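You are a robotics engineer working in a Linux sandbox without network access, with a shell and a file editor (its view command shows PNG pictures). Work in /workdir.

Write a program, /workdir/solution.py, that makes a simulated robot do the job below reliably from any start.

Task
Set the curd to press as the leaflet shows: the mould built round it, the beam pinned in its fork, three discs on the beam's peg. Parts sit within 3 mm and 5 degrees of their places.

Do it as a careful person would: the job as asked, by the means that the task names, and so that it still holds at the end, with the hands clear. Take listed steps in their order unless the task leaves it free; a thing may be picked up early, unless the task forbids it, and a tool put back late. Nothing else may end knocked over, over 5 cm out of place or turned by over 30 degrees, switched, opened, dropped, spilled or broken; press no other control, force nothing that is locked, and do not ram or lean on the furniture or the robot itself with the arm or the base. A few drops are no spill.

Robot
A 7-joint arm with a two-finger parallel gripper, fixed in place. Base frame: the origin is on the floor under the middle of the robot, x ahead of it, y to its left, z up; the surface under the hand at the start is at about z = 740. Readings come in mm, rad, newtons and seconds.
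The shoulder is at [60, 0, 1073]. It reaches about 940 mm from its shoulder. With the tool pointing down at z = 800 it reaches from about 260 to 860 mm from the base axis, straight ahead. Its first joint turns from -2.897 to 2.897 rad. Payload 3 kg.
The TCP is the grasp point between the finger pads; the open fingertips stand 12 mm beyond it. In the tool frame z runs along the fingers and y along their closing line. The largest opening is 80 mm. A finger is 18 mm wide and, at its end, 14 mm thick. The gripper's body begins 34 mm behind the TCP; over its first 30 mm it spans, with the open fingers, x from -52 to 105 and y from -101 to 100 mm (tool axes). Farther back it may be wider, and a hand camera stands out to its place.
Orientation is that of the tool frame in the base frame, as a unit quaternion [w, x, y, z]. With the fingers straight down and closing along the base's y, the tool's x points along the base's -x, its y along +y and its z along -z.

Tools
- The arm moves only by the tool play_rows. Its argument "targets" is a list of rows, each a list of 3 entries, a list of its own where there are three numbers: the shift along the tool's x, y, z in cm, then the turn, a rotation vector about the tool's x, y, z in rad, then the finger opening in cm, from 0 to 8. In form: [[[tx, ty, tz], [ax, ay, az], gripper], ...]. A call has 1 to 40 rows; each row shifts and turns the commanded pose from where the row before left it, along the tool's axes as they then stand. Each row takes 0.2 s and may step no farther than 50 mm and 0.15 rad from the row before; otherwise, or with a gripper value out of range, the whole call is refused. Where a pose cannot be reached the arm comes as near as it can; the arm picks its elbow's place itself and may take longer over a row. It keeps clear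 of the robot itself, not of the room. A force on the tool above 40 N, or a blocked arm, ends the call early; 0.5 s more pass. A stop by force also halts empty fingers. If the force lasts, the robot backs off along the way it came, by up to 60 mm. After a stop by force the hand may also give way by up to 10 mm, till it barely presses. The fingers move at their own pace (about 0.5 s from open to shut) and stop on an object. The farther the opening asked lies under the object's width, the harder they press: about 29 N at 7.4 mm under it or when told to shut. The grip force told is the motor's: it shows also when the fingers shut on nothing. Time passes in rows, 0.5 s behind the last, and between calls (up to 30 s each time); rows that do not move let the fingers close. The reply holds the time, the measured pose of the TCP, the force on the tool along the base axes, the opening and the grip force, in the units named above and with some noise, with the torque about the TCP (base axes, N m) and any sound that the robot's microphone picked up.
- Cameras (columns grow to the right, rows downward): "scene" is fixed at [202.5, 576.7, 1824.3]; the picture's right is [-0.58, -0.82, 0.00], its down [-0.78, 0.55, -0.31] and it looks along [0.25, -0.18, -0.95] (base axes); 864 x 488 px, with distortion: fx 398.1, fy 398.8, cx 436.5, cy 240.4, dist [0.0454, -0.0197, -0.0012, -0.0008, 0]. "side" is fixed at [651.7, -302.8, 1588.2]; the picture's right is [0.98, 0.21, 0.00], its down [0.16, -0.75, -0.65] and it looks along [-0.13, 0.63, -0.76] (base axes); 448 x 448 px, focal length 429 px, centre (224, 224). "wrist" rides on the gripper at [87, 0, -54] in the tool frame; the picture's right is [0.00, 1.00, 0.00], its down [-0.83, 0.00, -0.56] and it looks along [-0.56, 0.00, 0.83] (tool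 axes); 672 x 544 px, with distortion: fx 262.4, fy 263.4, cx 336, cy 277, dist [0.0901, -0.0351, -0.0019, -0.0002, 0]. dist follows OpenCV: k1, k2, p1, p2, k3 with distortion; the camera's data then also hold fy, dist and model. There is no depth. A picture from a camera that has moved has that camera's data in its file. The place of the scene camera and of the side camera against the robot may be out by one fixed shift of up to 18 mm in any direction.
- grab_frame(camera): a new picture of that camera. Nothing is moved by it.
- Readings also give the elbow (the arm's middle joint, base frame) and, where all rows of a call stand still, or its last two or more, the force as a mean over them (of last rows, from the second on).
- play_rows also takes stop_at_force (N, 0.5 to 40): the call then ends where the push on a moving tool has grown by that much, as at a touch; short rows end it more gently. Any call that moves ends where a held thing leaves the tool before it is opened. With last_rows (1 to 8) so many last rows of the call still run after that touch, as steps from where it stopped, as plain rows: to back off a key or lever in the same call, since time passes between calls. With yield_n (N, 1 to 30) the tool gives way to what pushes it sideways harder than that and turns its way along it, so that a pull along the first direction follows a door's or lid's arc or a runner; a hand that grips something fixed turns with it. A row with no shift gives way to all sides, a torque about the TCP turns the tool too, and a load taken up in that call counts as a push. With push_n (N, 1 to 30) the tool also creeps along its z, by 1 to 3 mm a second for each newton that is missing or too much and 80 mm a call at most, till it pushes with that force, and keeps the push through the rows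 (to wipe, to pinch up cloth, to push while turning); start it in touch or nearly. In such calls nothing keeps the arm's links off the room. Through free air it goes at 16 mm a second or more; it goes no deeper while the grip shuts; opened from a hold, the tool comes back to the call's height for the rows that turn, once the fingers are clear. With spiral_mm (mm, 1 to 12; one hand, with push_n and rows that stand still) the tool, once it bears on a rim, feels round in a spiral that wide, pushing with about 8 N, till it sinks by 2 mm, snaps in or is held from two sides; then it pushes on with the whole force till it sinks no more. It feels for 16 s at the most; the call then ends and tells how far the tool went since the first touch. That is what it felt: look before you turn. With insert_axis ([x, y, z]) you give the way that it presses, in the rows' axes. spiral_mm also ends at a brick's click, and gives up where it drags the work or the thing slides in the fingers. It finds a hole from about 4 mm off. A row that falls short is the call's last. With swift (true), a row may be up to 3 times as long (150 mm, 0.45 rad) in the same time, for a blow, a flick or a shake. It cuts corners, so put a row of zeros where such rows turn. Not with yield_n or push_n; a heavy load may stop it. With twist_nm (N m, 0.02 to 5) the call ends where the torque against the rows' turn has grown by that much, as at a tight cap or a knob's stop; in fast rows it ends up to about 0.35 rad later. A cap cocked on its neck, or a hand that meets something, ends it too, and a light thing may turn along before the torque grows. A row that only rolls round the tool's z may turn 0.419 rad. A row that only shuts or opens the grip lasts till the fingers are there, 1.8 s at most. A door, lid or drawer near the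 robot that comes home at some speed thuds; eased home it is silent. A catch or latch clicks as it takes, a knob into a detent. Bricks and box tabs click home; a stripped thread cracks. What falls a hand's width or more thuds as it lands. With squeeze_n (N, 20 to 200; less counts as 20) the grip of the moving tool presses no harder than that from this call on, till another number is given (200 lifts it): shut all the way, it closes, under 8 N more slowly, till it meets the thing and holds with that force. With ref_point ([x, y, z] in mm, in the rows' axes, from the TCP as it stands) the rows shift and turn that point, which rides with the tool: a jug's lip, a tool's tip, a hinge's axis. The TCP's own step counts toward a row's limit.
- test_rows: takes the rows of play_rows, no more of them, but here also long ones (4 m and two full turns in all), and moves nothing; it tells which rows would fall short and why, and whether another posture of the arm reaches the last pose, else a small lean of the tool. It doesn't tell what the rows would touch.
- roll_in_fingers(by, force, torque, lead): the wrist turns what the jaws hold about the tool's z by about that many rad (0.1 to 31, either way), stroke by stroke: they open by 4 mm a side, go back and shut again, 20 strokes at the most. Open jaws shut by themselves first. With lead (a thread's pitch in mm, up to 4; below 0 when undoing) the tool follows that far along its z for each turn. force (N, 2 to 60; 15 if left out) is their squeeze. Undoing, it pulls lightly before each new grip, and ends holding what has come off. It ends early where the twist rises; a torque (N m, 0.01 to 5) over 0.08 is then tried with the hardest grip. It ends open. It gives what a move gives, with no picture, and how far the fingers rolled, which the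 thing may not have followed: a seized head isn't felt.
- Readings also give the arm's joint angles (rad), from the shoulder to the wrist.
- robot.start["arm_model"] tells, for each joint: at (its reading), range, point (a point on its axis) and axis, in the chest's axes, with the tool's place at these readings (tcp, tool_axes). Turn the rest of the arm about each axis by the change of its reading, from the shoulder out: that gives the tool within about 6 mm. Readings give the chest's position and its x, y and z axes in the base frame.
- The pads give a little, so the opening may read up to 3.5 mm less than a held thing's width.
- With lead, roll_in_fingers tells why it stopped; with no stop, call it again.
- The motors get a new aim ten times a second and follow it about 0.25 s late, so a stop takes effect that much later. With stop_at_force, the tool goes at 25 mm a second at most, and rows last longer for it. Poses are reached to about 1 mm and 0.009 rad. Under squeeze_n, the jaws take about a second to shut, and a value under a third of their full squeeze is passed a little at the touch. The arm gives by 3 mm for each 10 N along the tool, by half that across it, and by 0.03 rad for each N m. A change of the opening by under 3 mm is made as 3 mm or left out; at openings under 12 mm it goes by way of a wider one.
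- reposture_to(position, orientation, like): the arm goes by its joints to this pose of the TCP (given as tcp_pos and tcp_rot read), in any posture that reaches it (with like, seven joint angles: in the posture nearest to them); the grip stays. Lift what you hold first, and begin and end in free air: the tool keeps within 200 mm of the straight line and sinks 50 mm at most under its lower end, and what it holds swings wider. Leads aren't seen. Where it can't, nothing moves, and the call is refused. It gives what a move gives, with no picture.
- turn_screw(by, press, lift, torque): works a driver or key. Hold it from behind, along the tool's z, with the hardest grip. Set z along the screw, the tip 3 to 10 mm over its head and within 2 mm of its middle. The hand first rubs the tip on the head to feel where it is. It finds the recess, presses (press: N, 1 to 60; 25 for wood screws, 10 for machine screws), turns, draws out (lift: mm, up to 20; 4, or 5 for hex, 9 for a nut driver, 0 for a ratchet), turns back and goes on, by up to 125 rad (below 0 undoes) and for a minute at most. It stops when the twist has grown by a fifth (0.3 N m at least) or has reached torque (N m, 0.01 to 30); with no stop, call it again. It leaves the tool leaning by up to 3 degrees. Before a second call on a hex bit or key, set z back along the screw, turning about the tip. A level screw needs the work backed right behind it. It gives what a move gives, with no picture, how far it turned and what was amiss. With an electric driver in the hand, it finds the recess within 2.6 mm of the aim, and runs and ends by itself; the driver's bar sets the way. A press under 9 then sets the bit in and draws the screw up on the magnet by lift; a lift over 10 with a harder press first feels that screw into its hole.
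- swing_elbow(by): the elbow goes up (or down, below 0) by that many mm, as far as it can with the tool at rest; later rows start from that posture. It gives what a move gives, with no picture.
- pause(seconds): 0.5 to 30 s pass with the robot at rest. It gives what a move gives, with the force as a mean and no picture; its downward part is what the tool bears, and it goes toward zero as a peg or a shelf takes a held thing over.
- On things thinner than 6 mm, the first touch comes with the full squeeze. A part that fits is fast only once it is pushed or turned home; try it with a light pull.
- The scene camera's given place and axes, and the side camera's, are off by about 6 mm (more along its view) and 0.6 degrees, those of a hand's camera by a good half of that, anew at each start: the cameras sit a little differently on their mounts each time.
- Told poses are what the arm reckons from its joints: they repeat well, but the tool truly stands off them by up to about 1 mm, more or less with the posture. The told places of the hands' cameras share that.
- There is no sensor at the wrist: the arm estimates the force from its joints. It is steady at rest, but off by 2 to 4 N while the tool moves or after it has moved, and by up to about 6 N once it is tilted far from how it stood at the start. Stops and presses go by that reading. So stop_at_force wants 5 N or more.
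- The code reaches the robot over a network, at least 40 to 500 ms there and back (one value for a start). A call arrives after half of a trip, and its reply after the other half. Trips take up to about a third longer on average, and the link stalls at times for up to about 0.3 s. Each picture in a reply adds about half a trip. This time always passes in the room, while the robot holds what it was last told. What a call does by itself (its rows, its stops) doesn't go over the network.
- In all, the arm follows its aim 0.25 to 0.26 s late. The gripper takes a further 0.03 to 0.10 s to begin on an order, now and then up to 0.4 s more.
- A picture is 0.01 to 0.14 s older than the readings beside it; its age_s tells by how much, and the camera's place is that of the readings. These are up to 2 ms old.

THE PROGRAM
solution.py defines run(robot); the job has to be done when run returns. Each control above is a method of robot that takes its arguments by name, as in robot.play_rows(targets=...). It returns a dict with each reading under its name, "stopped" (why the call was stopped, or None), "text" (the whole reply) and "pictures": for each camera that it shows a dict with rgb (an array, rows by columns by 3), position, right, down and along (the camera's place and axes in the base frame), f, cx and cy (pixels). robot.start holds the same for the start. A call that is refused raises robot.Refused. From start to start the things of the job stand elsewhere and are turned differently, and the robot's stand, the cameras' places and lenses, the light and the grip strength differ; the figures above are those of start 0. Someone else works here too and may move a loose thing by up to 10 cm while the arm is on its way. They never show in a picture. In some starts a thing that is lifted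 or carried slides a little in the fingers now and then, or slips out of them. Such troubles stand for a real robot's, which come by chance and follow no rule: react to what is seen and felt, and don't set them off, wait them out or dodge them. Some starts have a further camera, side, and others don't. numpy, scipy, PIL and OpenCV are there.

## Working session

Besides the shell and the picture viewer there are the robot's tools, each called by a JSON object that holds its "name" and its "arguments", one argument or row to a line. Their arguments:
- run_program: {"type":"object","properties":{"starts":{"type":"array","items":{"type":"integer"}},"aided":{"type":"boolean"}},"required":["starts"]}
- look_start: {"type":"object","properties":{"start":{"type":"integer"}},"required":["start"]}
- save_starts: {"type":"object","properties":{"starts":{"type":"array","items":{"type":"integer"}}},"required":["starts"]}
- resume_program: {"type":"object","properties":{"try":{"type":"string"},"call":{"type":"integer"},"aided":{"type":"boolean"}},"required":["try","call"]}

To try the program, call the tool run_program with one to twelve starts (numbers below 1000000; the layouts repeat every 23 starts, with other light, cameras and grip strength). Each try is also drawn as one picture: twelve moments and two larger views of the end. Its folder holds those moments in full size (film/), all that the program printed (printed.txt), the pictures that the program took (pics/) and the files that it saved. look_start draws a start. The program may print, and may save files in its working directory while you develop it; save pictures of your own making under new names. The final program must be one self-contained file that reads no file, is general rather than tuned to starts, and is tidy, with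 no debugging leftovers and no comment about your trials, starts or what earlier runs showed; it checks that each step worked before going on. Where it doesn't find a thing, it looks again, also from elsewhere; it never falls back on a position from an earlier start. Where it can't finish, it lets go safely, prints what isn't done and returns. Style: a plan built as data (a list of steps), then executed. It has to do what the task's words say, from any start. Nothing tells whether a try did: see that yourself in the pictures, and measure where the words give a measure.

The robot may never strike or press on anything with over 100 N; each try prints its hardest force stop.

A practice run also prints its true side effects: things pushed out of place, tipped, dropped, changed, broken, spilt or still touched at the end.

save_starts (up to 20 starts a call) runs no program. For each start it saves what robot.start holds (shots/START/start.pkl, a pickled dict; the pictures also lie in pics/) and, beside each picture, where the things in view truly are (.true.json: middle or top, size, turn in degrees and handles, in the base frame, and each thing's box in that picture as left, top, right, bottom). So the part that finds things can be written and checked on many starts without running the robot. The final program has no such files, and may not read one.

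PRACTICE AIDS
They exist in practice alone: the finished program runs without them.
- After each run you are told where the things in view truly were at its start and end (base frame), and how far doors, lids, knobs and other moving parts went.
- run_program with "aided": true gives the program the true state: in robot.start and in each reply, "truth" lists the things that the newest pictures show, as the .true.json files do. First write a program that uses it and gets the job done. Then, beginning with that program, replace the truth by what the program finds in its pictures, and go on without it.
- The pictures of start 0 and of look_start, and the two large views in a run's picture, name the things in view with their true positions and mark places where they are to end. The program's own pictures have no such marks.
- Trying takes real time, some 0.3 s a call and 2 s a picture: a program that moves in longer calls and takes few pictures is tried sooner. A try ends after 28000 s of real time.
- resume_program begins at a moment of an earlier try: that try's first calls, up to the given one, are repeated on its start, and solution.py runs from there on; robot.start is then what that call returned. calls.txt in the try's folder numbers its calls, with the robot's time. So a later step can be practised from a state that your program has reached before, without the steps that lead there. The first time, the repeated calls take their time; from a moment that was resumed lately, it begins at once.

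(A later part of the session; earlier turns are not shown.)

{"name": "run_program", "arguments": {
  "starts": [92,93,95,97,98,99,102,103,108,112,113,114],
  "aided": true
}}

```text
start 92: the program ran to its end; ended at 1045 s after 500 calls; force stops 0; side effects: none; picture: runs/030_start92/film.png
truly, at the start (base frame, mm): whey beaker middle [741.0, 32.0, 762.0], turned 118.0 degrees; drain board middle [441.0, 723.0, 752.0], turned -19.0 degrees; short mould board middle [319.0, 559.0, 779.0], turned 43.0 degrees; short mould board middle [293.0, 587.0, 779.0], turned 43.0 degrees; curd bundle middle [640.0, 294.0, 762.0], turned -175.0 degrees; long mould board middle [267.0, 614.0, 776.0], turned 43.0 degrees; long mould board middle [241.0, 642.0, 776.0], turned 43.0 degrees; pressing board middle [832.0, 282.0, 755.0], turned -144.0 degrees; pressing peg middle [634.0, 533.0, 761.0], turned 151.0 degrees; press beam middle [389.0, 357.0, 774.0], turned -52.0 degrees; hinge pin middle [757.0, 185.0, 762.0], turned -28.0 degrees; iron disc middle [731.0, 367.0, 746.0], turned -48.0 degrees; iron disc middle [614.0, 125.0, 746.0], turned -11.0 degrees; iron disc middle [551.0, 204.0, 746.0], turned 179.0 degrees
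truly, at the end (base frame, mm): whey beaker middle [469.0, 362.0, 768.0], turned 164.0 degrees; drain board middle [526.0, 419.0, 808.0], turned -45.0 degrees; short mould board middle [568.0, 392.0, 835.0], turned 45.0 degrees; short mould board middle [499.0, 461.0, 835.0], turned 45.0 degrees; curd bundle middle [533.0, 426.0, 831.0], turned 135.0 degrees; long mould board middle [557.0, 449.0, 839.0], turned -45.0 degrees; long mould board middle [511.0, 404.0, 839.0], turned -45.0 degrees; pressing board middle [534.0, 427.0, 868.0], turned 135.0 degrees; pressing peg middle [534.0, 427.0, 891.0], turned 0.0 degrees; press beam middle [523.0, 438.0, 947.0], turned -45.0 degrees; hinge pin middle [416.0, 536.0, 925.0], turned -45.0 degrees; iron disc middle [622.0, 339.0, 963.0], turned -122.0 degrees; iron disc middle [622.0, 338.0, 951.0], turned 3.0 degrees; iron disc middle [622.0, 339.0, 939.0], turned -76.0 degrees; pin rest middle [729.0, 198.0, 752.0], turned -28.0 degrees; leaflet middle [901.0, 526.0, 873.0], turned -61.0 degrees
DONE ['7:slid 5/2', '8:slid 1/3']

start 93: the program ran to its end; ended at 1075 s after 484 calls; force stops 0; side effects: none; picture: runs/030_start93/film.png
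truly, at the start (base frame, mm): whey beaker middle [499.0, 403.0, 762.0], turned 168.0 degrees; drain board middle [449.0, 570.0, 752.0], turned -172.0 degrees; short mould board middle [267.0, 323.0, 779.0], turned 45.0 degrees; short mould board middle [240.0, 349.0, 779.0], turned 45.0 degrees; curd bundle middle [802.0, 84.0, 762.0], turned 125.0 degrees; long mould board middle [213.0, 376.0, 776.0], turned 45.0 degrees; long mould board middle [185.0, 403.0, 776.0], turned 45.0 degrees; pressing board middle [754.0, -93.0, 755.0], turned -165.0 degrees; pressing peg middle [596.0, 97.0, 761.0], turned -127.0 degrees; press beam middle [367.0, 123.0, 774.0], turned -43.0 degrees; hinge pin middle [639.0, -60.0, 762.0], turned -68.0 degrees; iron disc middle [544.0, 44.0, 746.0], turned -44.0 degrees; iron disc middle [684.0, 131.0, 746.0], turned 98.0 degrees; iron disc middle [776.0, -227.0, 746.0], turned 105.0 degrees; board rack middle [226.0, 363.0, 750.0], turned 45.0 degrees
truly, at the end (base frame, mm): whey beaker middle [468.0, 150.0, 768.0], turned 131.0 degrees; drain board middle [527.0, 208.0, 808.0], turned -45.0 degrees; short mould board middle [570.0, 181.0, 835.0], turned 45.0 degrees; short mould board middle [501.0, 250.0, 835.0], turned 45.0 degrees; curd bundle middle [535.0, 215.0, 831.0], turned 135.0 degrees; long mould board middle [513.0, 193.0, 839.0], turned -45.0 degrees; long mould board middle [558.0, 238.0, 839.0], turned -45.0 degrees; pressing board middle [536.0, 216.0, 868.0], turned -45.0 degrees; pressing peg middle [536.0, 216.0, 891.0], turned 174.0 degrees; press beam middle [524.0, 226.0, 947.0], turned -45.0 degrees; hinge pin middle [416.0, 324.0, 925.0], turned -45.0 degrees; iron disc middle [623.0, 127.0,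 951.0], turned -119.0 degrees; iron disc middle [623.0, 127.0, 963.0], turned 114.0 degrees; iron disc middle [624.0, 128.0, 939.0], turned 135.0 degrees; pin rest middle [627.0, -32.0, 752.0], turned -68.0 degrees; leaflet middle [747.0, 371.0, 873.0], turned -44.0 degrees
DONE []

start 95: the program ran to its end; ended at 1057 s after 503 calls; force stops 0; side effects: none; picture: runs/030_start95/film.png
truly, at the start (base frame, mm): whey beaker middle [740.0, 54.0, 762.0], turned -60.0 degrees; drain board middle [616.0, 476.0, 752.0], turned -9.0 degrees; short mould board middle [428.0, 485.0, 779.0], turned 5.0 degrees; short mould board middle [424.0, 523.0, 779.0], turned 5.0 degrees; curd bundle middle [658.0, 175.0, 762.0], turned 99.0 degrees; long mould board middle [421.0, 560.0, 776.0], turned 5.0 degrees; long mould board middle [417.0, 598.0, 776.0], turned 5.0 degrees; pressing board middle [629.0, -96.0, 755.0], turned 40.0 degrees; pressing peg middle [356.0, -268.0, 761.0], turned -125.0 degrees; press beam middle [342.0, 283.0, 774.0], turned -90.0 degrees; hinge pin middle [427.0, -163.0, 762.0], turned -71.0 degrees; iron disc middle [376.0, -20.0, 746.0], turned 54.0 degrees; iron disc middle [507.0, -1.0, 746.0], turned -33.0 degrees; iron disc middle [478.0, -253.0, 746.0], turned -53.0 degrees; board rack middle [422.0, 541.0, 750.0], turned 5.0 degrees
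truly, at the end (base frame, mm): whey beaker middle [437.0, 175.0, 768.0], turned -45.0 degrees; drain board middle [519.0, 175.0, 808.0], turned -90.0 degrees; short mould board middle [531.0, 224.0, 835.0], turned 0.0 degrees; short mould board middle [531.0, 126.0, 835.0], turned 0.0 degrees; curd bundle middle [531.0, 175.0, 831.0], turned 90.0 degrees; long mould board middle [563.0, 175.0, 839.0], turned 90.0 degrees; long mould board middle [499.0, 175.0, 839.0], turned 90.0 degrees; pressing board middle [532.0, 176.0, 868.0], turned 90.0 degrees; pressing peg middle [532.0, 176.0, 891.0], turned -63.0 degrees; press beam middle [531.0, 190.0, 947.0], turned -90.0 degrees; hinge pin middle [523.0, 335.0, 925.0], turned -90.0 degrees; iron disc middle [532.0, 49.0, 963.0], turned 71.0 degrees; iron disc middle [532.0, 50.0, 951.0], turned -47.0 degrees; iron disc middle [532.0, 50.0, 939.0], turned 7.0 degrees; pin rest middle [416.0, -135.0, 752.0], turned -71.0 degrees
DONE []

start 97: the program ran to its end; ended at 1207 s after 569 calls; force stops 0; side effects: none; picture: runs/030_start97/film.png
truly, at the start (base frame, mm): whey beaker middle [703.0, 408.0, 762.0], turned -59.0 degrees; drain board middle [384.0, 748.0, 752.0], turned -15.0 degrees; short mould board middle [267.0, 587.0, 779.0], turned 44.0 degrees; short mould board middle [241.0, 615.0, 779.0], turned 44.0 degrees; curd bundle middle [805.0, 314.0, 762.0], turned -78.0 degrees; long mould board middle [214.0, 642.0, 776.0], turned 44.0 degrees; long mould board middle [188.0, 669.0, 776.0], turned 44.0 degrees; pressing board middle [741.0, 527.0, 755.0], turned 163.0 degrees; pressing peg middle [795.0, 167.0, 761.0], turned -77.0 degrees; press beam middle [417.0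, 380.0, 774.0], turned -38.0 degrees; hinge pin middle [731.0, 247.0, 762.0], turned -45.0 degrees; iron disc middle [562.0, 610.0, 746.0], turned 112.0 degrees; iron disc middle [609.0, 321.0, 746.0], turned 102.0 degrees; iron disc middle [650.0, 139.0, 746.0], turned 107.0 degrees
truly, at the end (base frame, mm): whey beaker middle [468.0, 433.0, 768.0], turned -26.0 degrees; drain board middle [526.0, 490.0, 808.0], turned -45.0 degrees; short mould board middle [569.0, 463.0, 835.0], turned 45.0 degrees; short mould board middle [499.0, 533.0, 835.0], turned 45.0 degrees; curd bundle middle [534.0, 499.0, 831.0], turned -45.0 degrees; long mould board middle [556.0, 521.0, 839.0], turned 135.0 degrees; long mould board middle [511.0, 475.0, 839.0], turned 135.0 degrees; pressing board middle [534.0, 498.0, 868.0], turned -45.0 degrees; pressing peg middle [534.0, 498.0, 891.0], turned -47.0 degrees; press beam middle [523.0, 509.0, 947.0], turned -45.0 degrees; hinge pin middle [416.0, 607.0, 925.0], turned -45.0 degrees; iron disc middle [623.0, 410.0, 963.0], turned 81.0 degrees; iron disc middle [623.0, 411.0, 951.0], turned 72.0 degrees; iron disc middle [622.0, 410.0, 939.0], turned 47.0 degrees; pin rest middle [708.0, 267.0, 752.0], turned -45.0 degrees; leaflet middle [889.0, 634.0, 873.0], turned -49.0 degrees
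DONE []

start 98: the program ran to its end; ended at 1037 s after 501 calls; force stops 0; side effects: none; picture: runs/030_start98/film.png
truly, at the start (base frame, mm): whey beaker middle [473.0, 628.0, 762.0], turned -26.0 degrees; drain board middle [348.0, 818.0, 752.0], turned -64.0 degrees; short mould board middle [172.0, 654.0, 779.0], turned 20.0 degrees; short mould board middle [159.0, 690.0, 779.0], turned 20.0 degrees; curd bundle middle [642.0, 463.0, 762.0], turned 158.0 degrees; long mould board middle [146.0, 726.0, 776.0], turned 20.0 degrees; long mould board middle [133.0, 761.0, 776.0], turned 20.0 degrees; pressing board middle [823.0, 359.0, 755.0], turned -33.0 degrees; pressing peg middle [592.0, 583.0, 761.0], turned -89.0 degrees; press beam middle [376.0, 353.0, 774.0], turned -43.0 degrees; hinge pin middle [715.0, 265.0, 762.0], turned -47.0 degrees; iron disc middle [740.0, 118.0, 746.0], turned 169.0 degrees; iron disc middle [547.0, 203.0, 746.0], turned 5.0 degrees; iron disc middle [525.0, 339.0, 746.0], turned -163.0 degrees
truly, at the end (base frame, mm): whey beaker middle [397.0, 433.0, 768.0], turned -68.0 degrees; drain board middle [456.0, 490.0, 808.0], turned -45.0 degrees; short mould board middle [498.0, 464.0, 835.0], turned 45.0 degrees; short mould board middle [429.0, 533.0, 835.0], turned 45.0 degrees; curd bundle middle [464.0, 499.0, 831.0], turned 135.0 degrees; long mould board middle [486.0, 521.0, 839.0], turned 135.0 degrees; long mould board middle [441.0, 476.0, 839.0], turned 135.0 degrees; pressing board middle [464.0, 498.0, 868.0], turned 135.0 degrees; pressing peg middle [463.0, 498.0, 891.0], turned 106.0 degrees; press beam middle [453.0, 510.0, 947.0], turned -45.0 degrees; hinge pin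 middle [345.0, 607.0, 925.0], turned -45.0 degrees; iron disc middle [552.0, 411.0, 951.0], turned -160.0 degrees; iron disc middle [552.0, 411.0, 939.0], turned -25.0 degrees; iron disc middle [552.0, 411.0, 963.0], turned -179.0 degrees; pin rest middle [694.0, 286.0, 752.0], turned -47.0 degrees; leaflet middle [811.0, 637.0, 873.0], turned -39.0 degrees
DONE ['0:the beaker is not where it was']

start 99: the program ran to its end; ended at 1123 s after 516 calls; force stops 0; side effects: none; picture: runs/030_start99/film.png
truly, at the start (base frame, mm): whey beaker middle [495.0, 243.0, 762.0], turned 44.0 degrees; drain board middle [380.0, 775.0, 752.0], turned 63.0 degrees; short mould board middle [223.0, 646.0, 779.0], turned 58.0 degrees; short mould board middle [191.0, 666.0, 779.0], turned 58.0 degrees; curd bundle middle [570.0, 371.0, 762.0], turned -119.0 degrees; long mould board middle [158.0, 686.0, 776.0], turned 58.0 degrees; long mould board middle [126.0, 706.0, 776.0], turned 58.0 degrees; pressing board middle [663.0, 469.0, 755.0], turned 146.0 degrees; pressing peg middle [559.0, 205.0, 761.0], turned 126.0 degrees; press beam middle [346.0, 396.0, 774.0], turned -53.0 degrees; hinge pin middle [654.0, 211.0, 762.0], turned -54.0 degrees; iron disc middle [550.0, 553.0, 746.0], turned -132.0 degrees; iron disc middle [776.0, 259.0, 746.0], turned 3.0 degrees; iron disc middle [624.0, 103.0, 746.0], turned -24.0 degrees
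truly, at the end (base frame, mm): whey beaker middle [397.0, 433.0, 768.0], turned 69.0 degrees; drain board middle [455.0, 490.0, 808.0], turned -45.0 degrees; short mould board middle [497.0, 463.0, 835.0], turned 45.0 degrees; short mould board middle [428.0, 533.0, 835.0], turned 45.0 degrees; curd bundle middle [462.0, 498.0, 831.0], turned -45.0 degrees; long mould board middle [485.0, 521.0, 839.0], turned 135.0 degrees; long mould board middle [440.0, 475.0, 839.0], turned 135.0 degrees; pressing board middle [463.0, 499.0, 868.0], turned 135.0 degrees; pressing peg middle [463.0, 499.0, 891.0], turned 156.0 degrees; press beam middle [453.0, 509.0, 947.0], turned -45.0 degrees; hinge pin middle [345.0, 607.0, 925.0], turned -45.0 degrees; iron disc middle [552.0, 410.0, 963.0], turned -117.0 degrees; iron disc middle [552.0, 410.0, 951.0], turned 33.0 degrees; iron disc middle [552.0, 410.0, 939.0], turned -55.0 degrees; pin rest middle [635.0, 234.0, 752.0], turned -54.0 degrees
DONE []

start 102: the program ran to its end; ended at 1260 s after 553 calls; force stops 0; side effects: none; picture: runs/030_start102/film.png
truly, at the start (base frame, mm): whey beaker middle [592.0, 489.0, 762.0], turned 1.0 degrees; drain board middle [316.0, 849.0, 752.0], turned -172.0 degrees; short mould board middle [161.0, 705.0, 779.0], turned 36.0 degrees; short mould board middle [138.0, 736.0, 779.0], turned 36.0 degrees; curd bundle middle [484.0, 743.0, 762.0], turned -106.0 degrees; long mould board middle [116.0, 766.0, 776.0], turned 36.0 degrees; long mould board middle [93.0, 797.0, 776.0], turned 36.0 degrees; pressing board middle [600.0, 633.0, 755.0], turned -141.0 degrees; pressing peg middle [662.0, 531.0, 761.0], turned -39.0 degrees; press beam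 middle [320.0, 475.0, 774.0], turned -37.0 degrees; hinge pin middle [698.0, 307.0, 762.0], turned -35.0 degrees; iron disc middle [471.0, 323.0, 746.0], turned -122.0 degrees; iron disc middle [570.0, 240.0, 746.0], turned -165.0 degrees; iron disc middle [681.0, 178.0, 746.0], turned 115.0 degrees
truly, at the end (base frame, mm): whey beaker middle [397.0, 504.0, 768.0], turned 64.0 degrees; drain board middle [456.0, 561.0, 808.0], turned -45.0 degrees; short mould board middle [498.0, 535.0, 835.0], turned 45.0 degrees; short mould board middle [429.0, 604.0, 835.0], turned 45.0 degrees; curd bundle middle [464.0, 570.0, 831.0], turned -45.0 degrees; long mould board middle [487.0, 591.0, 839.0], turned 135.0 degrees; long mould board middle [441.0, 546.0, 839.0], turned 135.0 degrees; pressing board middle [464.0, 569.0, 868.0], turned -45.0 degrees; pressing peg middle [464.0, 569.0, 891.0], turned -24.0 degrees; press beam middle [453.0, 580.0, 947.0], turned -45.0 degrees; hinge pin middle [345.0, 677.0, 925.0], turned -45.0 degrees; iron disc middle [552.0, 481.0, 939.0], turned -167.0 degrees; iron disc middle [552.0, 482.0, 963.0], turned -150.0 degrees; iron disc middle [552.0, 481.0, 951.0], turned 145.0 degrees; pin rest middle [673.0, 323.0, 752.0], turned -35.0 degrees
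DONE ['-1:the pressing board is not where it was']

start 103: the program ran to its end; ended at 1018 s after 495 calls; force stops 0; side effects: none; picture: runs/030_start103/film.png
truly, at the start (base frame, mm): whey beaker middle [669.0, 87.0, 762.0], turned 34.0 degrees; drain board middle [333.0, 773.0, 752.0], turned 12.0 degrees; short mould board middle [129.0, 675.0, 779.0], turned 33.0 degrees; short mould board middle [109.0, 707.0, 779.0], turned 33.0 degrees; curd bundle middle [501.0, 617.0, 762.0], turned -145.0 degrees; long mould board middle [88.0, 739.0, 776.0], turned 33.0 degrees; long mould board middle [68.0, 771.0, 776.0], turned 33.0 degrees; pressing board middle [597.0, 421.0, 755.0], turned 147.0 degrees; pressing peg middle [456.0, 406.0, 762.0], turned 166.0 degrees; press beam middle [263.0, 416.0, 774.0], turned -46.0 degrees; hinge pin middle [526.0, 141.0, 762.0], turned -57.0 degrees; iron disc middle [511.0, 368.0, 746.0], turned -124.0 degrees; iron disc middle [760.0, 378.0, 746.0], turned -132.0 degrees; iron disc middle [685.0, 319.0, 746.0], turned 45.0 degrees
truly, at the end (base frame, mm): whey beaker middle [327.0, 433.0, 768.0], turned 79.0 degrees; drain board middle [384.0, 491.0, 808.0], turned -45.0 degrees; short mould board middle [357.0, 534.0, 835.0], turned 45.0 degrees; short mould board middle [427.0, 465.0, 835.0], turned 45.0 degrees; curd bundle middle [392.0, 500.0, 831.0], turned 135.0 degrees; long mould board middle [415.0, 522.0, 839.0], turned 135.0 degrees; long mould board middle [370.0, 477.0, 839.0], turned 135.0 degrees; pressing board middle [392.0, 500.0, 868.0], turned 135.0 degrees; pressing peg middle [392.0, 501.0, 891.0], turned 91.0 degrees; press beam middle [382.0, 510.0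, 947.0], turned -45.0 degrees; hinge pin middle [274.0, 607.0, 925.0], turned -45.0 degrees; iron disc middle [481.0, 411.0, 939.0], turned 162.0 degrees; iron disc middle [482.0, 411.0, 963.0], turned -132.0 degrees; iron disc middle [482.0, 411.0, 951.0], turned 60.0 degrees; pin rest middle [509.0, 166.0, 752.0], turned -57.0 degrees; leaflet middle [726.0, 636.0, 873.0], turned -47.0 degrees
DONE []

start 108: the program ran to its end; ended at 1003 s after 503 calls; force stops 0; side effects: none; picture: runs/030_start108/film.png
truly, at the start (base frame, mm): whey beaker middle [547.0, 224.0, 762.0], turned 50.0 degrees; drain board middle [399.0, 743.0, 752.0], turned -89.0 degrees; short mould board middle [243.0, 591.0, 779.0], turned 44.0 degrees; short mould board middle [216.0, 618.0, 779.0], turned 44.0 degrees; curd bundle middle [641.0, 510.0, 762.0], turned -95.0 degrees; long mould board middle [190.0, 646.0, 776.0], turned 44.0 degrees; long mould board middle [163.0, 673.0, 776.0], turned 44.0 degrees; pressing board middle [809.0, 318.0, 755.0], turned -56.0 degrees; pressing peg middle [574.0, 333.0, 751.0], turned -138.0 degrees; press beam middle [352.0, 371.0, 774.0], turned -42.0 degrees; hinge pin middle [749.0, 182.0, 762.0], turned -55.0 degrees; iron disc middle [687.0, 318.0, 746.0], turned -21.0 degrees; iron disc middle [708.0, 66.0, 746.0], turned -136.0 degrees; iron disc middle [601.0, 83.0, 746.0], turned -66.0 degrees
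truly, at the end (base frame, mm): whey beaker middle [432.0, 398.0, 768.0], turned 66.0 degrees; drain board middle [490.0, 456.0, 808.0], turned -45.0 degrees; short mould board middle [533.0, 430.0, 835.0], turned 45.0 degrees; short mould board middle [464.0, 499.0, 835.0], turned -135.0 degrees; curd bundle middle [498.0, 465.0, 831.0], turned -44.0 degrees; long mould board middle [521.0, 487.0, 839.0], turned 135.0 degrees; long mould board middle [476.0, 442.0, 839.0], turned 135.0 degrees; pressing board middle [499.0, 464.0, 868.0], turned -45.0 degrees; pressing peg middle [499.0, 463.0, 891.0], turned 116.0 degrees; press beam middle [489.0, 474.0, 947.0], turned -45.0 degrees; hinge pin middle [381.0, 571.0, 925.0], turned -45.0 degrees; iron disc middle [588.0, 376.0, 963.0], turned -5.0 degrees; iron disc middle [589.0, 375.0, 951.0], turned -105.0 degrees; iron disc middle [589.0, 375.0, 939.0], turned 9.0 degrees; pin rest middle [730.0, 205.0, 752.0], turned -55.0 degrees; leaflet middle [831.0, 601.0, 873.0], turned -51.0 degrees
DONE ['2:slid 3/3']

start 112: the program ran to its end; ended at 1066 s after 462 calls; force stops 0; side effects: none; picture: runs/030_start112/film.png
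truly, at the start (base frame, mm): whey beaker middle [570.0, 341.0, 762.0], turned 131.0 degrees; drain board middle [326.0, 786.0, 752.0], turned 43.0 degrees; short mould board middle [175.0, 604.0, 779.0], turned 45.0 degrees; short mould board middle [148.0, 630.0, 779.0], turned 45.0 degrees; curd bundle middle [775.0, 375.0, 762.0], turned -27.0 degrees; long mould board middle [121.0, 657.0, 776.0], turned 45.0 degrees; long mould board middle [94.0, 684.0, 776.0], turned 45.0 degrees; pressing board middle [647.0, 434.0, 755.0], turned -134.0 degrees; pressing peg middle [641.0, 534.0, 761.0], turned 77.0 degrees; press beam middle [276.0, 420.0, 774.0], turned -46.0 degrees; hinge pin middle [648.0, 238.0, 762.0], turned -84.0 degrees; iron disc middle [497.0, 287.0, 746.0], turned -143.0 degrees; iron disc middle [697.0, 94.0, 746.0], turned -150.0 degrees; iron disc middle [584.0, 142.0, 746.0], turned 171.0 degrees; board rack middle [134.0, 644.0, 750.0], turned 45.0 degrees
truly, at the end (base frame, mm): whey beaker middle [397.0, 433.0, 768.0], turned 167.0 degrees; drain board middle [455.0, 491.0, 808.0], turned -45.0 degrees; short mould board middle [498.0, 465.0, 835.0], turned 45.0 degrees; short mould board middle [428.0, 534.0, 835.0], turned -135.0 degrees; curd bundle middle [464.0, 500.0, 831.0], turned 136.0 degrees; long mould board middle [485.0, 522.0, 839.0], turned 135.0 degrees; long mould board middle [440.0, 477.0, 839.0], turned 135.0 degrees; pressing board middle [464.0, 499.0, 868.0], turned -44.0 degrees; pressing peg middle [463.0, 500.0, 891.0], turned 62.0 degrees; press beam middle [453.0, 509.0, 947.0], turned -45.0 degrees; hinge pin middle [345.0, 607.0, 925.0], turned -45.0 degrees; iron disc middle [552.0, 411.0,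 963.0], turned -128.0 degrees; iron disc middle [552.0, 411.0, 951.0], turned -120.0 degrees; iron disc middle [551.0, 410.0, 939.0], turned 140.0 degrees; pin rest middle [644.0, 267.0, 752.0], turned -84.0 degrees
DONE ['3:slid 3/1']

start 113: the program ran to its end; ended at 1124 s after 289 calls; force stops 0; side effects: none; picture: runs/030_start113/film.png
truly, at the start (base frame, mm): whey beaker middle [560.0, 593.0, 762.0], turned 57.0 degrees; drain board middle [263.0, 817.0, 752.0], turned -71.0 degrees; short mould board middle [100.0, 712.0, 779.0], turned 56.0 degrees; short mould board middle [69.0, 734.0, 779.0], turned 56.0 degrees; curd bundle middle [456.0, 674.0, 762.0], turned 67.0 degrees; long mould board middle [38.0, 755.0, 776.0], turned 56.0 degrees; long mould board middle [6.0, 777.0, 776.0], turned 56.0 degrees; pressing board middle [698.0, 298.0, 755.0], turned 72.0 degrees; pressing peg middle [531.0, 516.0, 761.0], turned 81.0 degrees; press beam middle [225.0, 510.0, 774.0], turned -40.0 degrees; hinge pin middle [593.0, 240.0, 762.0], turned -33.0 degrees; iron disc middle [648.0, 166.0, 746.0], turned -31.0 degrees; iron disc middle [619.0, 474.0, 746.0], turned 152.0 degrees; iron disc middle [444.0, 373.0, 746.0], turned -25.0 degrees
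truly, at the end (base frame, mm): whey beaker middle [327.0, 503.0, 768.0], turned 25.0 degrees; drain board middle [446.0, 816.0, 771.0], turned -47.0 degrees; short mould board middle [100.0, 712.0, 779.0], turned 56.0 degrees; short mould board middle [69.0, 734.0, 779.0], turned 56.0 degrees; curd bundle middle [458.0, 672.0, 762.0], turned 66.0 degrees; long mould board middle [38.0, 755.0, 776.0], turned 56.0 degrees; long mould board middle [6.0, 777.0, 776.0], turned 56.0 degrees; pressing board middle [698.0, 298.0, 755.0], turned 72.0 degrees; pressing peg middle [531.0, 516.0, 761.0], turned 81.0 degrees; press beam middle [225.0, 510.0, 774.0], turned -40.0 degrees; hinge pin middle [593.0, 240.0, 762.0], turned -33.0 degrees; iron disc middle [648.0, 166.0, 746.0], turned -31.0 degrees; iron disc middle [619.0, 474.0, 746.0], turned 152.0 degrees; iron disc middle [444.0, 373.0, 746.0], turned -25.0 degrees; pin rest middle [567.0, 256.0, 752.0], turned -33.0 degrees; board rack middle [53.0, 744.0, 750.0], turned 56.0 degrees
STOPPED 1 there is no way to grip the drain board ['0:the beaker is not where it was', '1:the drain board is not where it was', '1:it slipped out of the fingers', '1:there is no way to grip the drain board', '1:there is no way to grip the drain board', '1:there is no way to grip the drain board', '1:the drain board is not where it was', '1:there is no way to grip the drain board', '1:there is no way to grip the drain board', '1:there is no way to grip the drain board', '1:there is no way to grip the drain board']

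start 114: the program ran to its end; ended at 1169 s after 546 calls; force stops 0; side effects: none; picture: runs/030_start114/film.png
truly, at the start (base frame, mm): whey beaker middle [683.0, 196.0, 762.0], turned -118.0 degrees; drain board middle [266.0, 849.0, 752.0], turned -132.0 degrees; short mould board middle [256.0, 601.0, 779.0], turned 40.0 degrees; short mould board middle [231.0, 630.0, 779.0], turned 40.0 degrees; curd bundle middle [595.0, 350.0, 762.0], turned -98.0 degrees; long mould board middle [207.0, 660.0, 776.0], turned 40.0 degrees; long mould board middle [183.0, 689.0, 776.0], turned 40.0 degrees; pressing board middle [691.0, 486.0, 755.0], turned -13.0 degrees; pressing peg middle [492.0, 253.0, 761.0], turned 173.0 degrees; press beam middle [350.0, 337.0, 774.0], turned -44.0 degrees; hinge pin middle [765.0, 262.0, 762.0], turned -43.0 degrees; iron disc middle [584.0, 598.0, 746.0], turned 46.0 degrees; iron disc middle [542.0, 190.0, 746.0], turned 174.0 degrees; iron disc middle [618.0, 135.0, 746.0], turned -79.0 degrees
truly, at the end (base frame, mm): whey beaker middle [433.0, 398.0, 768.0], turned -87.0 degrees; drain board middle [489.0, 455.0, 808.0], turned -45.0 degrees; short mould board middle [532.0, 429.0, 835.0], turned 45.0 degrees; short mould board middle [463.0, 498.0, 835.0], turned 45.0 degrees; curd bundle middle [497.0, 464.0, 831.0], turned -45.0 degrees; long mould board middle [520.0, 487.0, 839.0], turned 135.0 degrees; long mould board middle [475.0, 442.0, 839.0], turned 135.0 degrees; pressing board middle [498.0, 464.0, 868.0], turned -46.0 degrees; pressing peg middle [499.0, 464.0, 891.0], turned -172.0 degrees; press beam middle [488.0, 474.0, 947.0], turned -45.0 degrees; hinge pin middle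 [381.0, 571.0, 925.0], turned -45.0 degrees; iron disc middle [587.0, 375.0, 939.0], turned -76.0 degrees; iron disc middle [587.0, 375.0, 963.0], turned 174.0 degrees; iron disc middle [587.0, 375.0, 951.0], turned -64.0 degrees; pin rest middle [742.0, 281.0, 752.0], turned -43.0 degrees; leaflet middle [825.0, 625.0, 873.0], turned -46.0 degrees
DONE ['2:slid 3/3', '4:the curd is not where it was']
```

```bash
cd /workdir; sed -n '30,$p' runs/030_start113/log.txt | grep -v '^   #' | grep -v '>measure\|>set_down\|>let_go\|>inspect\|>follow' | cut -c1-170 | head -110
```

```text
SURVEY ['press', 'leafl', 'beam', 'drain', 'board', 'short', 'short', 'long ', 'long ', 'pin r', 'hinge', 'press', 'curd', 'beake', 'disc', 'disc', 'disc', 'press'] lost 
 >in_the_way
 <in_the_way [('drain board', np.float64(8.6))]
 >detour drain board 
 <detour drain board none None
STEP 0 beaker into its recess after call 31
 direct cost 0.1 grip [ 0.    0.   39.21] lean -8 open 61.0
 >take beaker 
 <measure [560.2 593.6 740.1 yaw 45.0 tilt 0.0] ev 0.92
 TROUBLE the beaker is not where it was
 >recover
 >find beaker  
 >fallen beaker 
 <fallen 0.76 [550.2 658.5 740.2 yaw 96.7 tilt 0.3]
 <find True [550.2 658.5 740.2 yaw 96.7 tilt 0.3]
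 direct cost 0.7 grip [ 0.    0.   40.89] lean -25 open 61.0
 >take beaker 
 <measure [550.3 658.9 740.3 yaw 83.9 tilt 0.3] ev 0.91
 <measure [550.2 658.9 740.4 yaw 86.8 tilt 0.2] ev 0.59
    TRUTH whey beaker [550.0, 658.0, 857.0] 52.0 0
 check_hand True 1.22 still 1.22 change (0.1 0.1 0.2 | 0.0 0.1 -0.0) skew@tool (0.0 0.0 0.0 | 0.0 0.0 0.0)
    TRUTH whey beaker [326.0, 503.0, 851.0] 25.0 0
 check_hand True 1.23 still 1.23 change (0.0 0.2 0.2 | 0.0 0.1 -0.0) skew@tool (0.0 0.0 0.0 | 0.0 0.0 0.0)
    TRUTH whey beaker [326.0, 502.0, 786.0] 25.0 0
 check_hand True 1.21 still 1.21 change (0.1 -0.0 0.1 | -0.0 0.0 0.0) skew@tool (-0.6 -0.1 -0.2 | -0.1 0.1 0.1)
  feel True part [0.1 -93.1 5.3 yaw 105.0 tilt 0.2]
    TRUTH whey beaker [327.0, 503.0, 768.0] 25.0 0
 <follow_lever []
  judge beaker False True ev 0.82 miss (0.6 0.2 -0.2 | 0.2 -0.1 0.0) views 3
 <inspect built True
STEP 1 drain board onto the plinth after call 80
 direct cost 8.6 grip [-26.   -52.    27.95] lean -16 open 31.2
 >detour drain board 
 <detour drain board none None
 >take drain board 
 TROUBLE the drain board is not where it was
 >recover
 >find drain board  
 >fallen drain board 
 <fallen 0.91 [274.0 821.9 740.6 yaw -71.2 tilt 0.0]
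 <find True [274.0 821.9 740.6 yaw -71.2 tilt 0.0]
 <follow_lever []
 <inspect built True
 direct cost 8.4 grip [-26.   -52.    27.95] lean -16 open 23.6
 >detour drain board 
 <detour drain board none None
 >take drain board 
 <measure [273.5 822.1 741.0 yaw -71.2 tilt 0.1] ev 0.95
 <measure [273.1 821.6 741.0 yaw -71.2 tilt 0.1] ev 0.93
    TRUTH drain board [261.0, 816.0, 911.0] -71.0 4
 check_hand True 1.09 still 1.09 change (1.3 -0.0 0.2 | -0.2 0.2 0.1) skew@tool (0.0 0.0 0.0 | 0.0 0.0 0.0)
 TROUBLE it slipped out of the fingers
 >recover
 >find drain board  
    TRUTH drain board [446.0, 816.0, 771.0] -47.0 158
    TRUTH curd bundle [458.0, 672.0, 762.0] 66.0 0
 >fallen drain board 
 <fallen 0.89 [440.6 812.8 787.2 yaw -33.7 tilt 21.5]
 <find True [440.6 812.8 787.2 yaw -33.7 tilt 21.5]
 <follow_lever []
 <inspect built True
 direct none
 >detour drain board 
 <detour drain board none None
 >slide drain board
 >slide drain board  
 <slide False
 TROUBLE there is no way to grip the drain board
 >recover
 >find drain board  
 >fallen drain board 
 <fallen 0.71 [440.7 812.5 787.2 yaw 145.7 tilt 21.3]
 <find True [440.7 812.5 787.2 yaw 145.7 tilt 21.3]
 <follow_lever []
 <inspect built True
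 direct none
 >detour drain board 
 <detour drain board none None
 >slide drain board
 >slide drain board  
 <slide False
 TROUBLE there is no way to grip the drain board
 >recover
 >find drain board  
 >fallen drain board 
 <fallen 0.89 [440.9 812.9 786.7 yaw -34.2 tilt 21.4]
 <find True [440.9 812.9 786.7 yaw -34.2 tilt 21.4]
 <follow_lever []
 <inspect built True
 direct none
 >detour drain board 
 <detour drain board none None
 >slide drain board
 >slide drain board  
 <slide False
 TROUBLE there is no way to grip the drain board
 >recover
 >find drain board  
 >fallen drain board 
 <fallen 0.46 [434.9 805.9 764.1 yaw 132.4 tilt 21.4]
 >fallen drain board 
 <fallen 0.15 [453.8 826.2 754.0 yaw -45.0 tilt 0.0]
 <find True [434.9 805.9 764.1 yaw 132.4 tilt 21.4]
 <follow_lever []
 <inspect built True
 direct none
 >detour drain board 
 <detour drain board none None
 >slide drain board
 >slide drain board  
```

View /workdir/runs/030_start113/film.png

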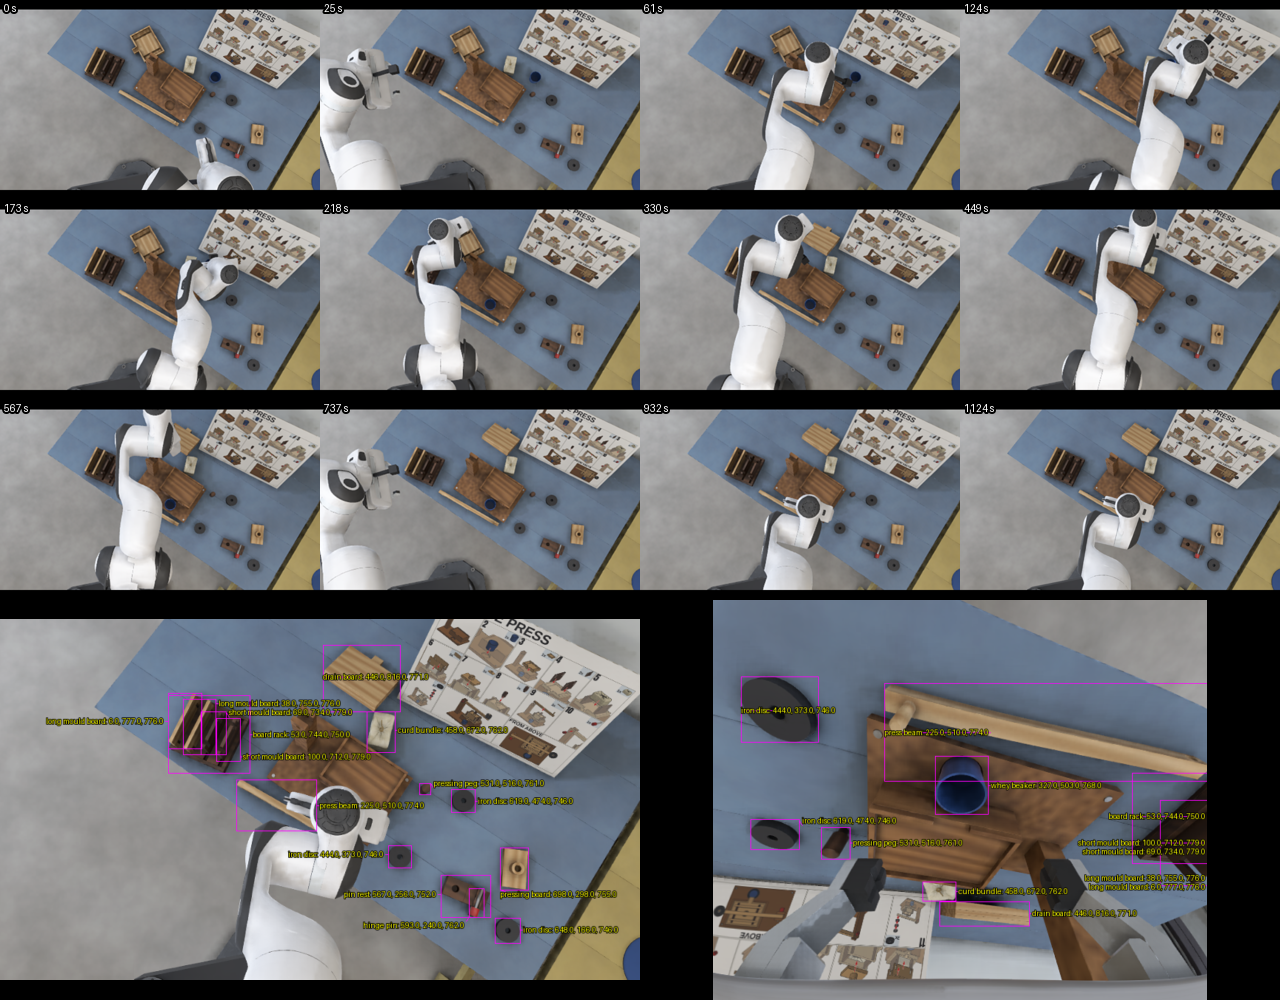

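```bash
cd /workdir; for f in runs/0{19,2[0-7],30}_start*/log.txt; do l=$(tail -1 $f); s=$(grep -c "^SURVEY" $f); [ $s = 1 ] && echo "$(basename $(dirname $f)) $(echo "$l" | cut -c1-8) $(echo "$l" | grep -o "'[-0-9]*:[^']*\(slipped\|not where\|unbuilt\|too far\)[^']*'" | sed "s/ is not where it was/ MOVED/; s/it slipped out of the fingers/SLIP/; s/the //" | uniq | tr '\n' ' ' | cut -c1-150)"; done
```

```text
021_start10 DONE Non '-1:pressing board MOVED' '6:unbuilt long board' '7:SLIP' '8:SLIP' '13:SLIP' 
021_start16 STOPPED  
021_start5 STOPPED  '-1:disc MOVED' '4:unbuilt curd' '7:SLIP' '12:unbuilt disc' 
022_start16 DONE Non 
022_start9 FAILED 1 '3:unbuilt short board' '4:curd has slid too far in the fingers' '4:unbuilt curd' '6:long board has slid too far in the f' '11:unbuilt disc' 
023_start10 STOPPED  
023_start12 DONE Non '4:SLIP' '7:SLIP' '8:SLIP' 
023_start13 DONE Non 
023_start5 STOPPED  '0:SLIP' '0:beaker MOVED' 
023_start6 DONE Non '11:disc MOVED' 
023_start9 DONE Non '0:beaker MOVED' 
024_start10 DONE Non 
024_start24 DONE Non 
024_start25 DONE Non '9:unbuilt beam' 
024_start26 DONE Non 
024_start30 DONE Non 
024_start31 DONE Non '4:unbuilt curd' 
024_start34 FAILED - 
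024_start40 DONE Non '13:disc MOVED' 
024_start41 FAILED 1 '0:beaker MOVED' '1:drain board MOVED' '4:unbuilt curd' '10:SLIP' 
024_start44 DONE Non '0:beaker MOVED' '7:pressing board MOVED' '12:SLIP' 
024_start45 FAILED 1 '9:unbuilt beam' '10:hinge pin has slid too far in the fi' 
024_start5 FAILED 1 '12:SLIP' 
026_start34 DONE Non 
026_start45 DONE Non '1:drain board MOVED' 
026_start46 DONE Non 
026_start50 STOPPED  '3:SLIP' '3:short board MOVED' 
026_start51 DONE Non 
026_start56 STOPPED  '-1:SLIP' '0:beaker MOVED' 
026_start60 STOPPED  '8:pressing peg MOVED' 
026_start61 STOPPED  '13:unbuilt disc' '13:disc MOVED' 
026_start62 DONE Non '13:SLIP' 
026_start64 DONE Non '9:unbuilt beam' '13:unbuilt disc' '13:disc MOVED' 
026_start65 DONE Non 
026_start66 DONE Non '4:curd MOVED' 
027_start56 DONE Non '-1:SLIP' 
027_start60 DONE Non '13:disc MOVED' 
027_start61 DONE Non '8:pressing peg MOVED' '9:SLIP' 
027_start67 DONE Non 
027_start68 DONE Non 
027_start69 DONE Non '2:short board has slid too far in the ' '8:pressing peg MOVED' 
027_start70 STOPPED  '2:SLIP' 
027_start71 DONE Non 
027_start72 FAILED 1 '-1:SLIP' 
027_start73 DONE Non '8:pressing peg MOVED' 
027_start74 DONE Non '0:SLIP' 
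027_start79 DONE Non 
030_start102 DONE Non '-1:pressing board MOVED' 
030_start103 DONE Non 
030_start108 DONE Non 
030_start112 DONE Non 
030_start113 STOPPED  '0:beaker MOVED' '1:drain board MOVED' '1:SLIP' '1:drain board MOVED' 
030_start114 DONE Non '4:curd MOVED' 
030_start92 DONE Non 
030_start93 DONE Non 
030_start95 DONE Non 
030_start97 DONE Non 
030_start98 DONE Non '0:beaker MOVED' 
030_start99 DONE Non 
```

```bash
cd /workdir; grep -n -B8 -A3 "slipped" runs/030_start113/log.txt | head -20 | cut -c1-330
```

```text
195-   #114 t322 play 3 {'squeeze_n': 200} -> [212.1 828.6 768.6] F[-4.3 -0.1 -1.4] w5.8 g26 
196-   #115 t324 play 6  -> [212.7 828.2 788.4] F[-2.3  0.5 -4.2] w5.8 g26 
197- >set_down   
198-   #116 t327 play 11  -> [212.4 828.6 923.8] F[-1.2  0.5 -3.9] w5.7 g26 
199-   #117 picture 42
200-    TRUTH drain board [261.0, 816.0, 911.0] -71.0 4
201- check_hand True 1.09 still 1.09 change (1.3 -0.0 0.2 | -0.2 0.2 0.1) skew@tool (0.0 0.0 0.0 | 0.0 0.0 0.0)
202-   #118 t330 play 23  -> [ 273.3  731.2 1003.6] F[-1.2 -0.2 -0.1] w0.0 g20 stopped in row 9: the held thing left the tool; cp is now the measured one
203: TROUBLE it slipped out of the fingers
204- >recover
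205-   #119 t332 play 3  -> [ 273.1  731.3 1003.5] F[-0.9 -1.  -0.4] w0.0 g20 
206-   #120 t334 play 6  -> [ 272.9  731.1 1033.6] F[-1.5  0.9 -2.7] w0.0 g21 
--
537- <detour drain board none None
538- >slide drain board
539- >slide drain board  
540- <slide False
541- TROUBLE there is no way to grip the drain board
542-   #287 t1121 play 3  -> [311.9 476.3 868.7] F[-1.   1.  -1.3] w80.0 g0 
543-   #288 t1123 play 6  -> [311.5 476.6 898.6] F[-3.2 -0.1 -0.7] w80.0 g0 
```

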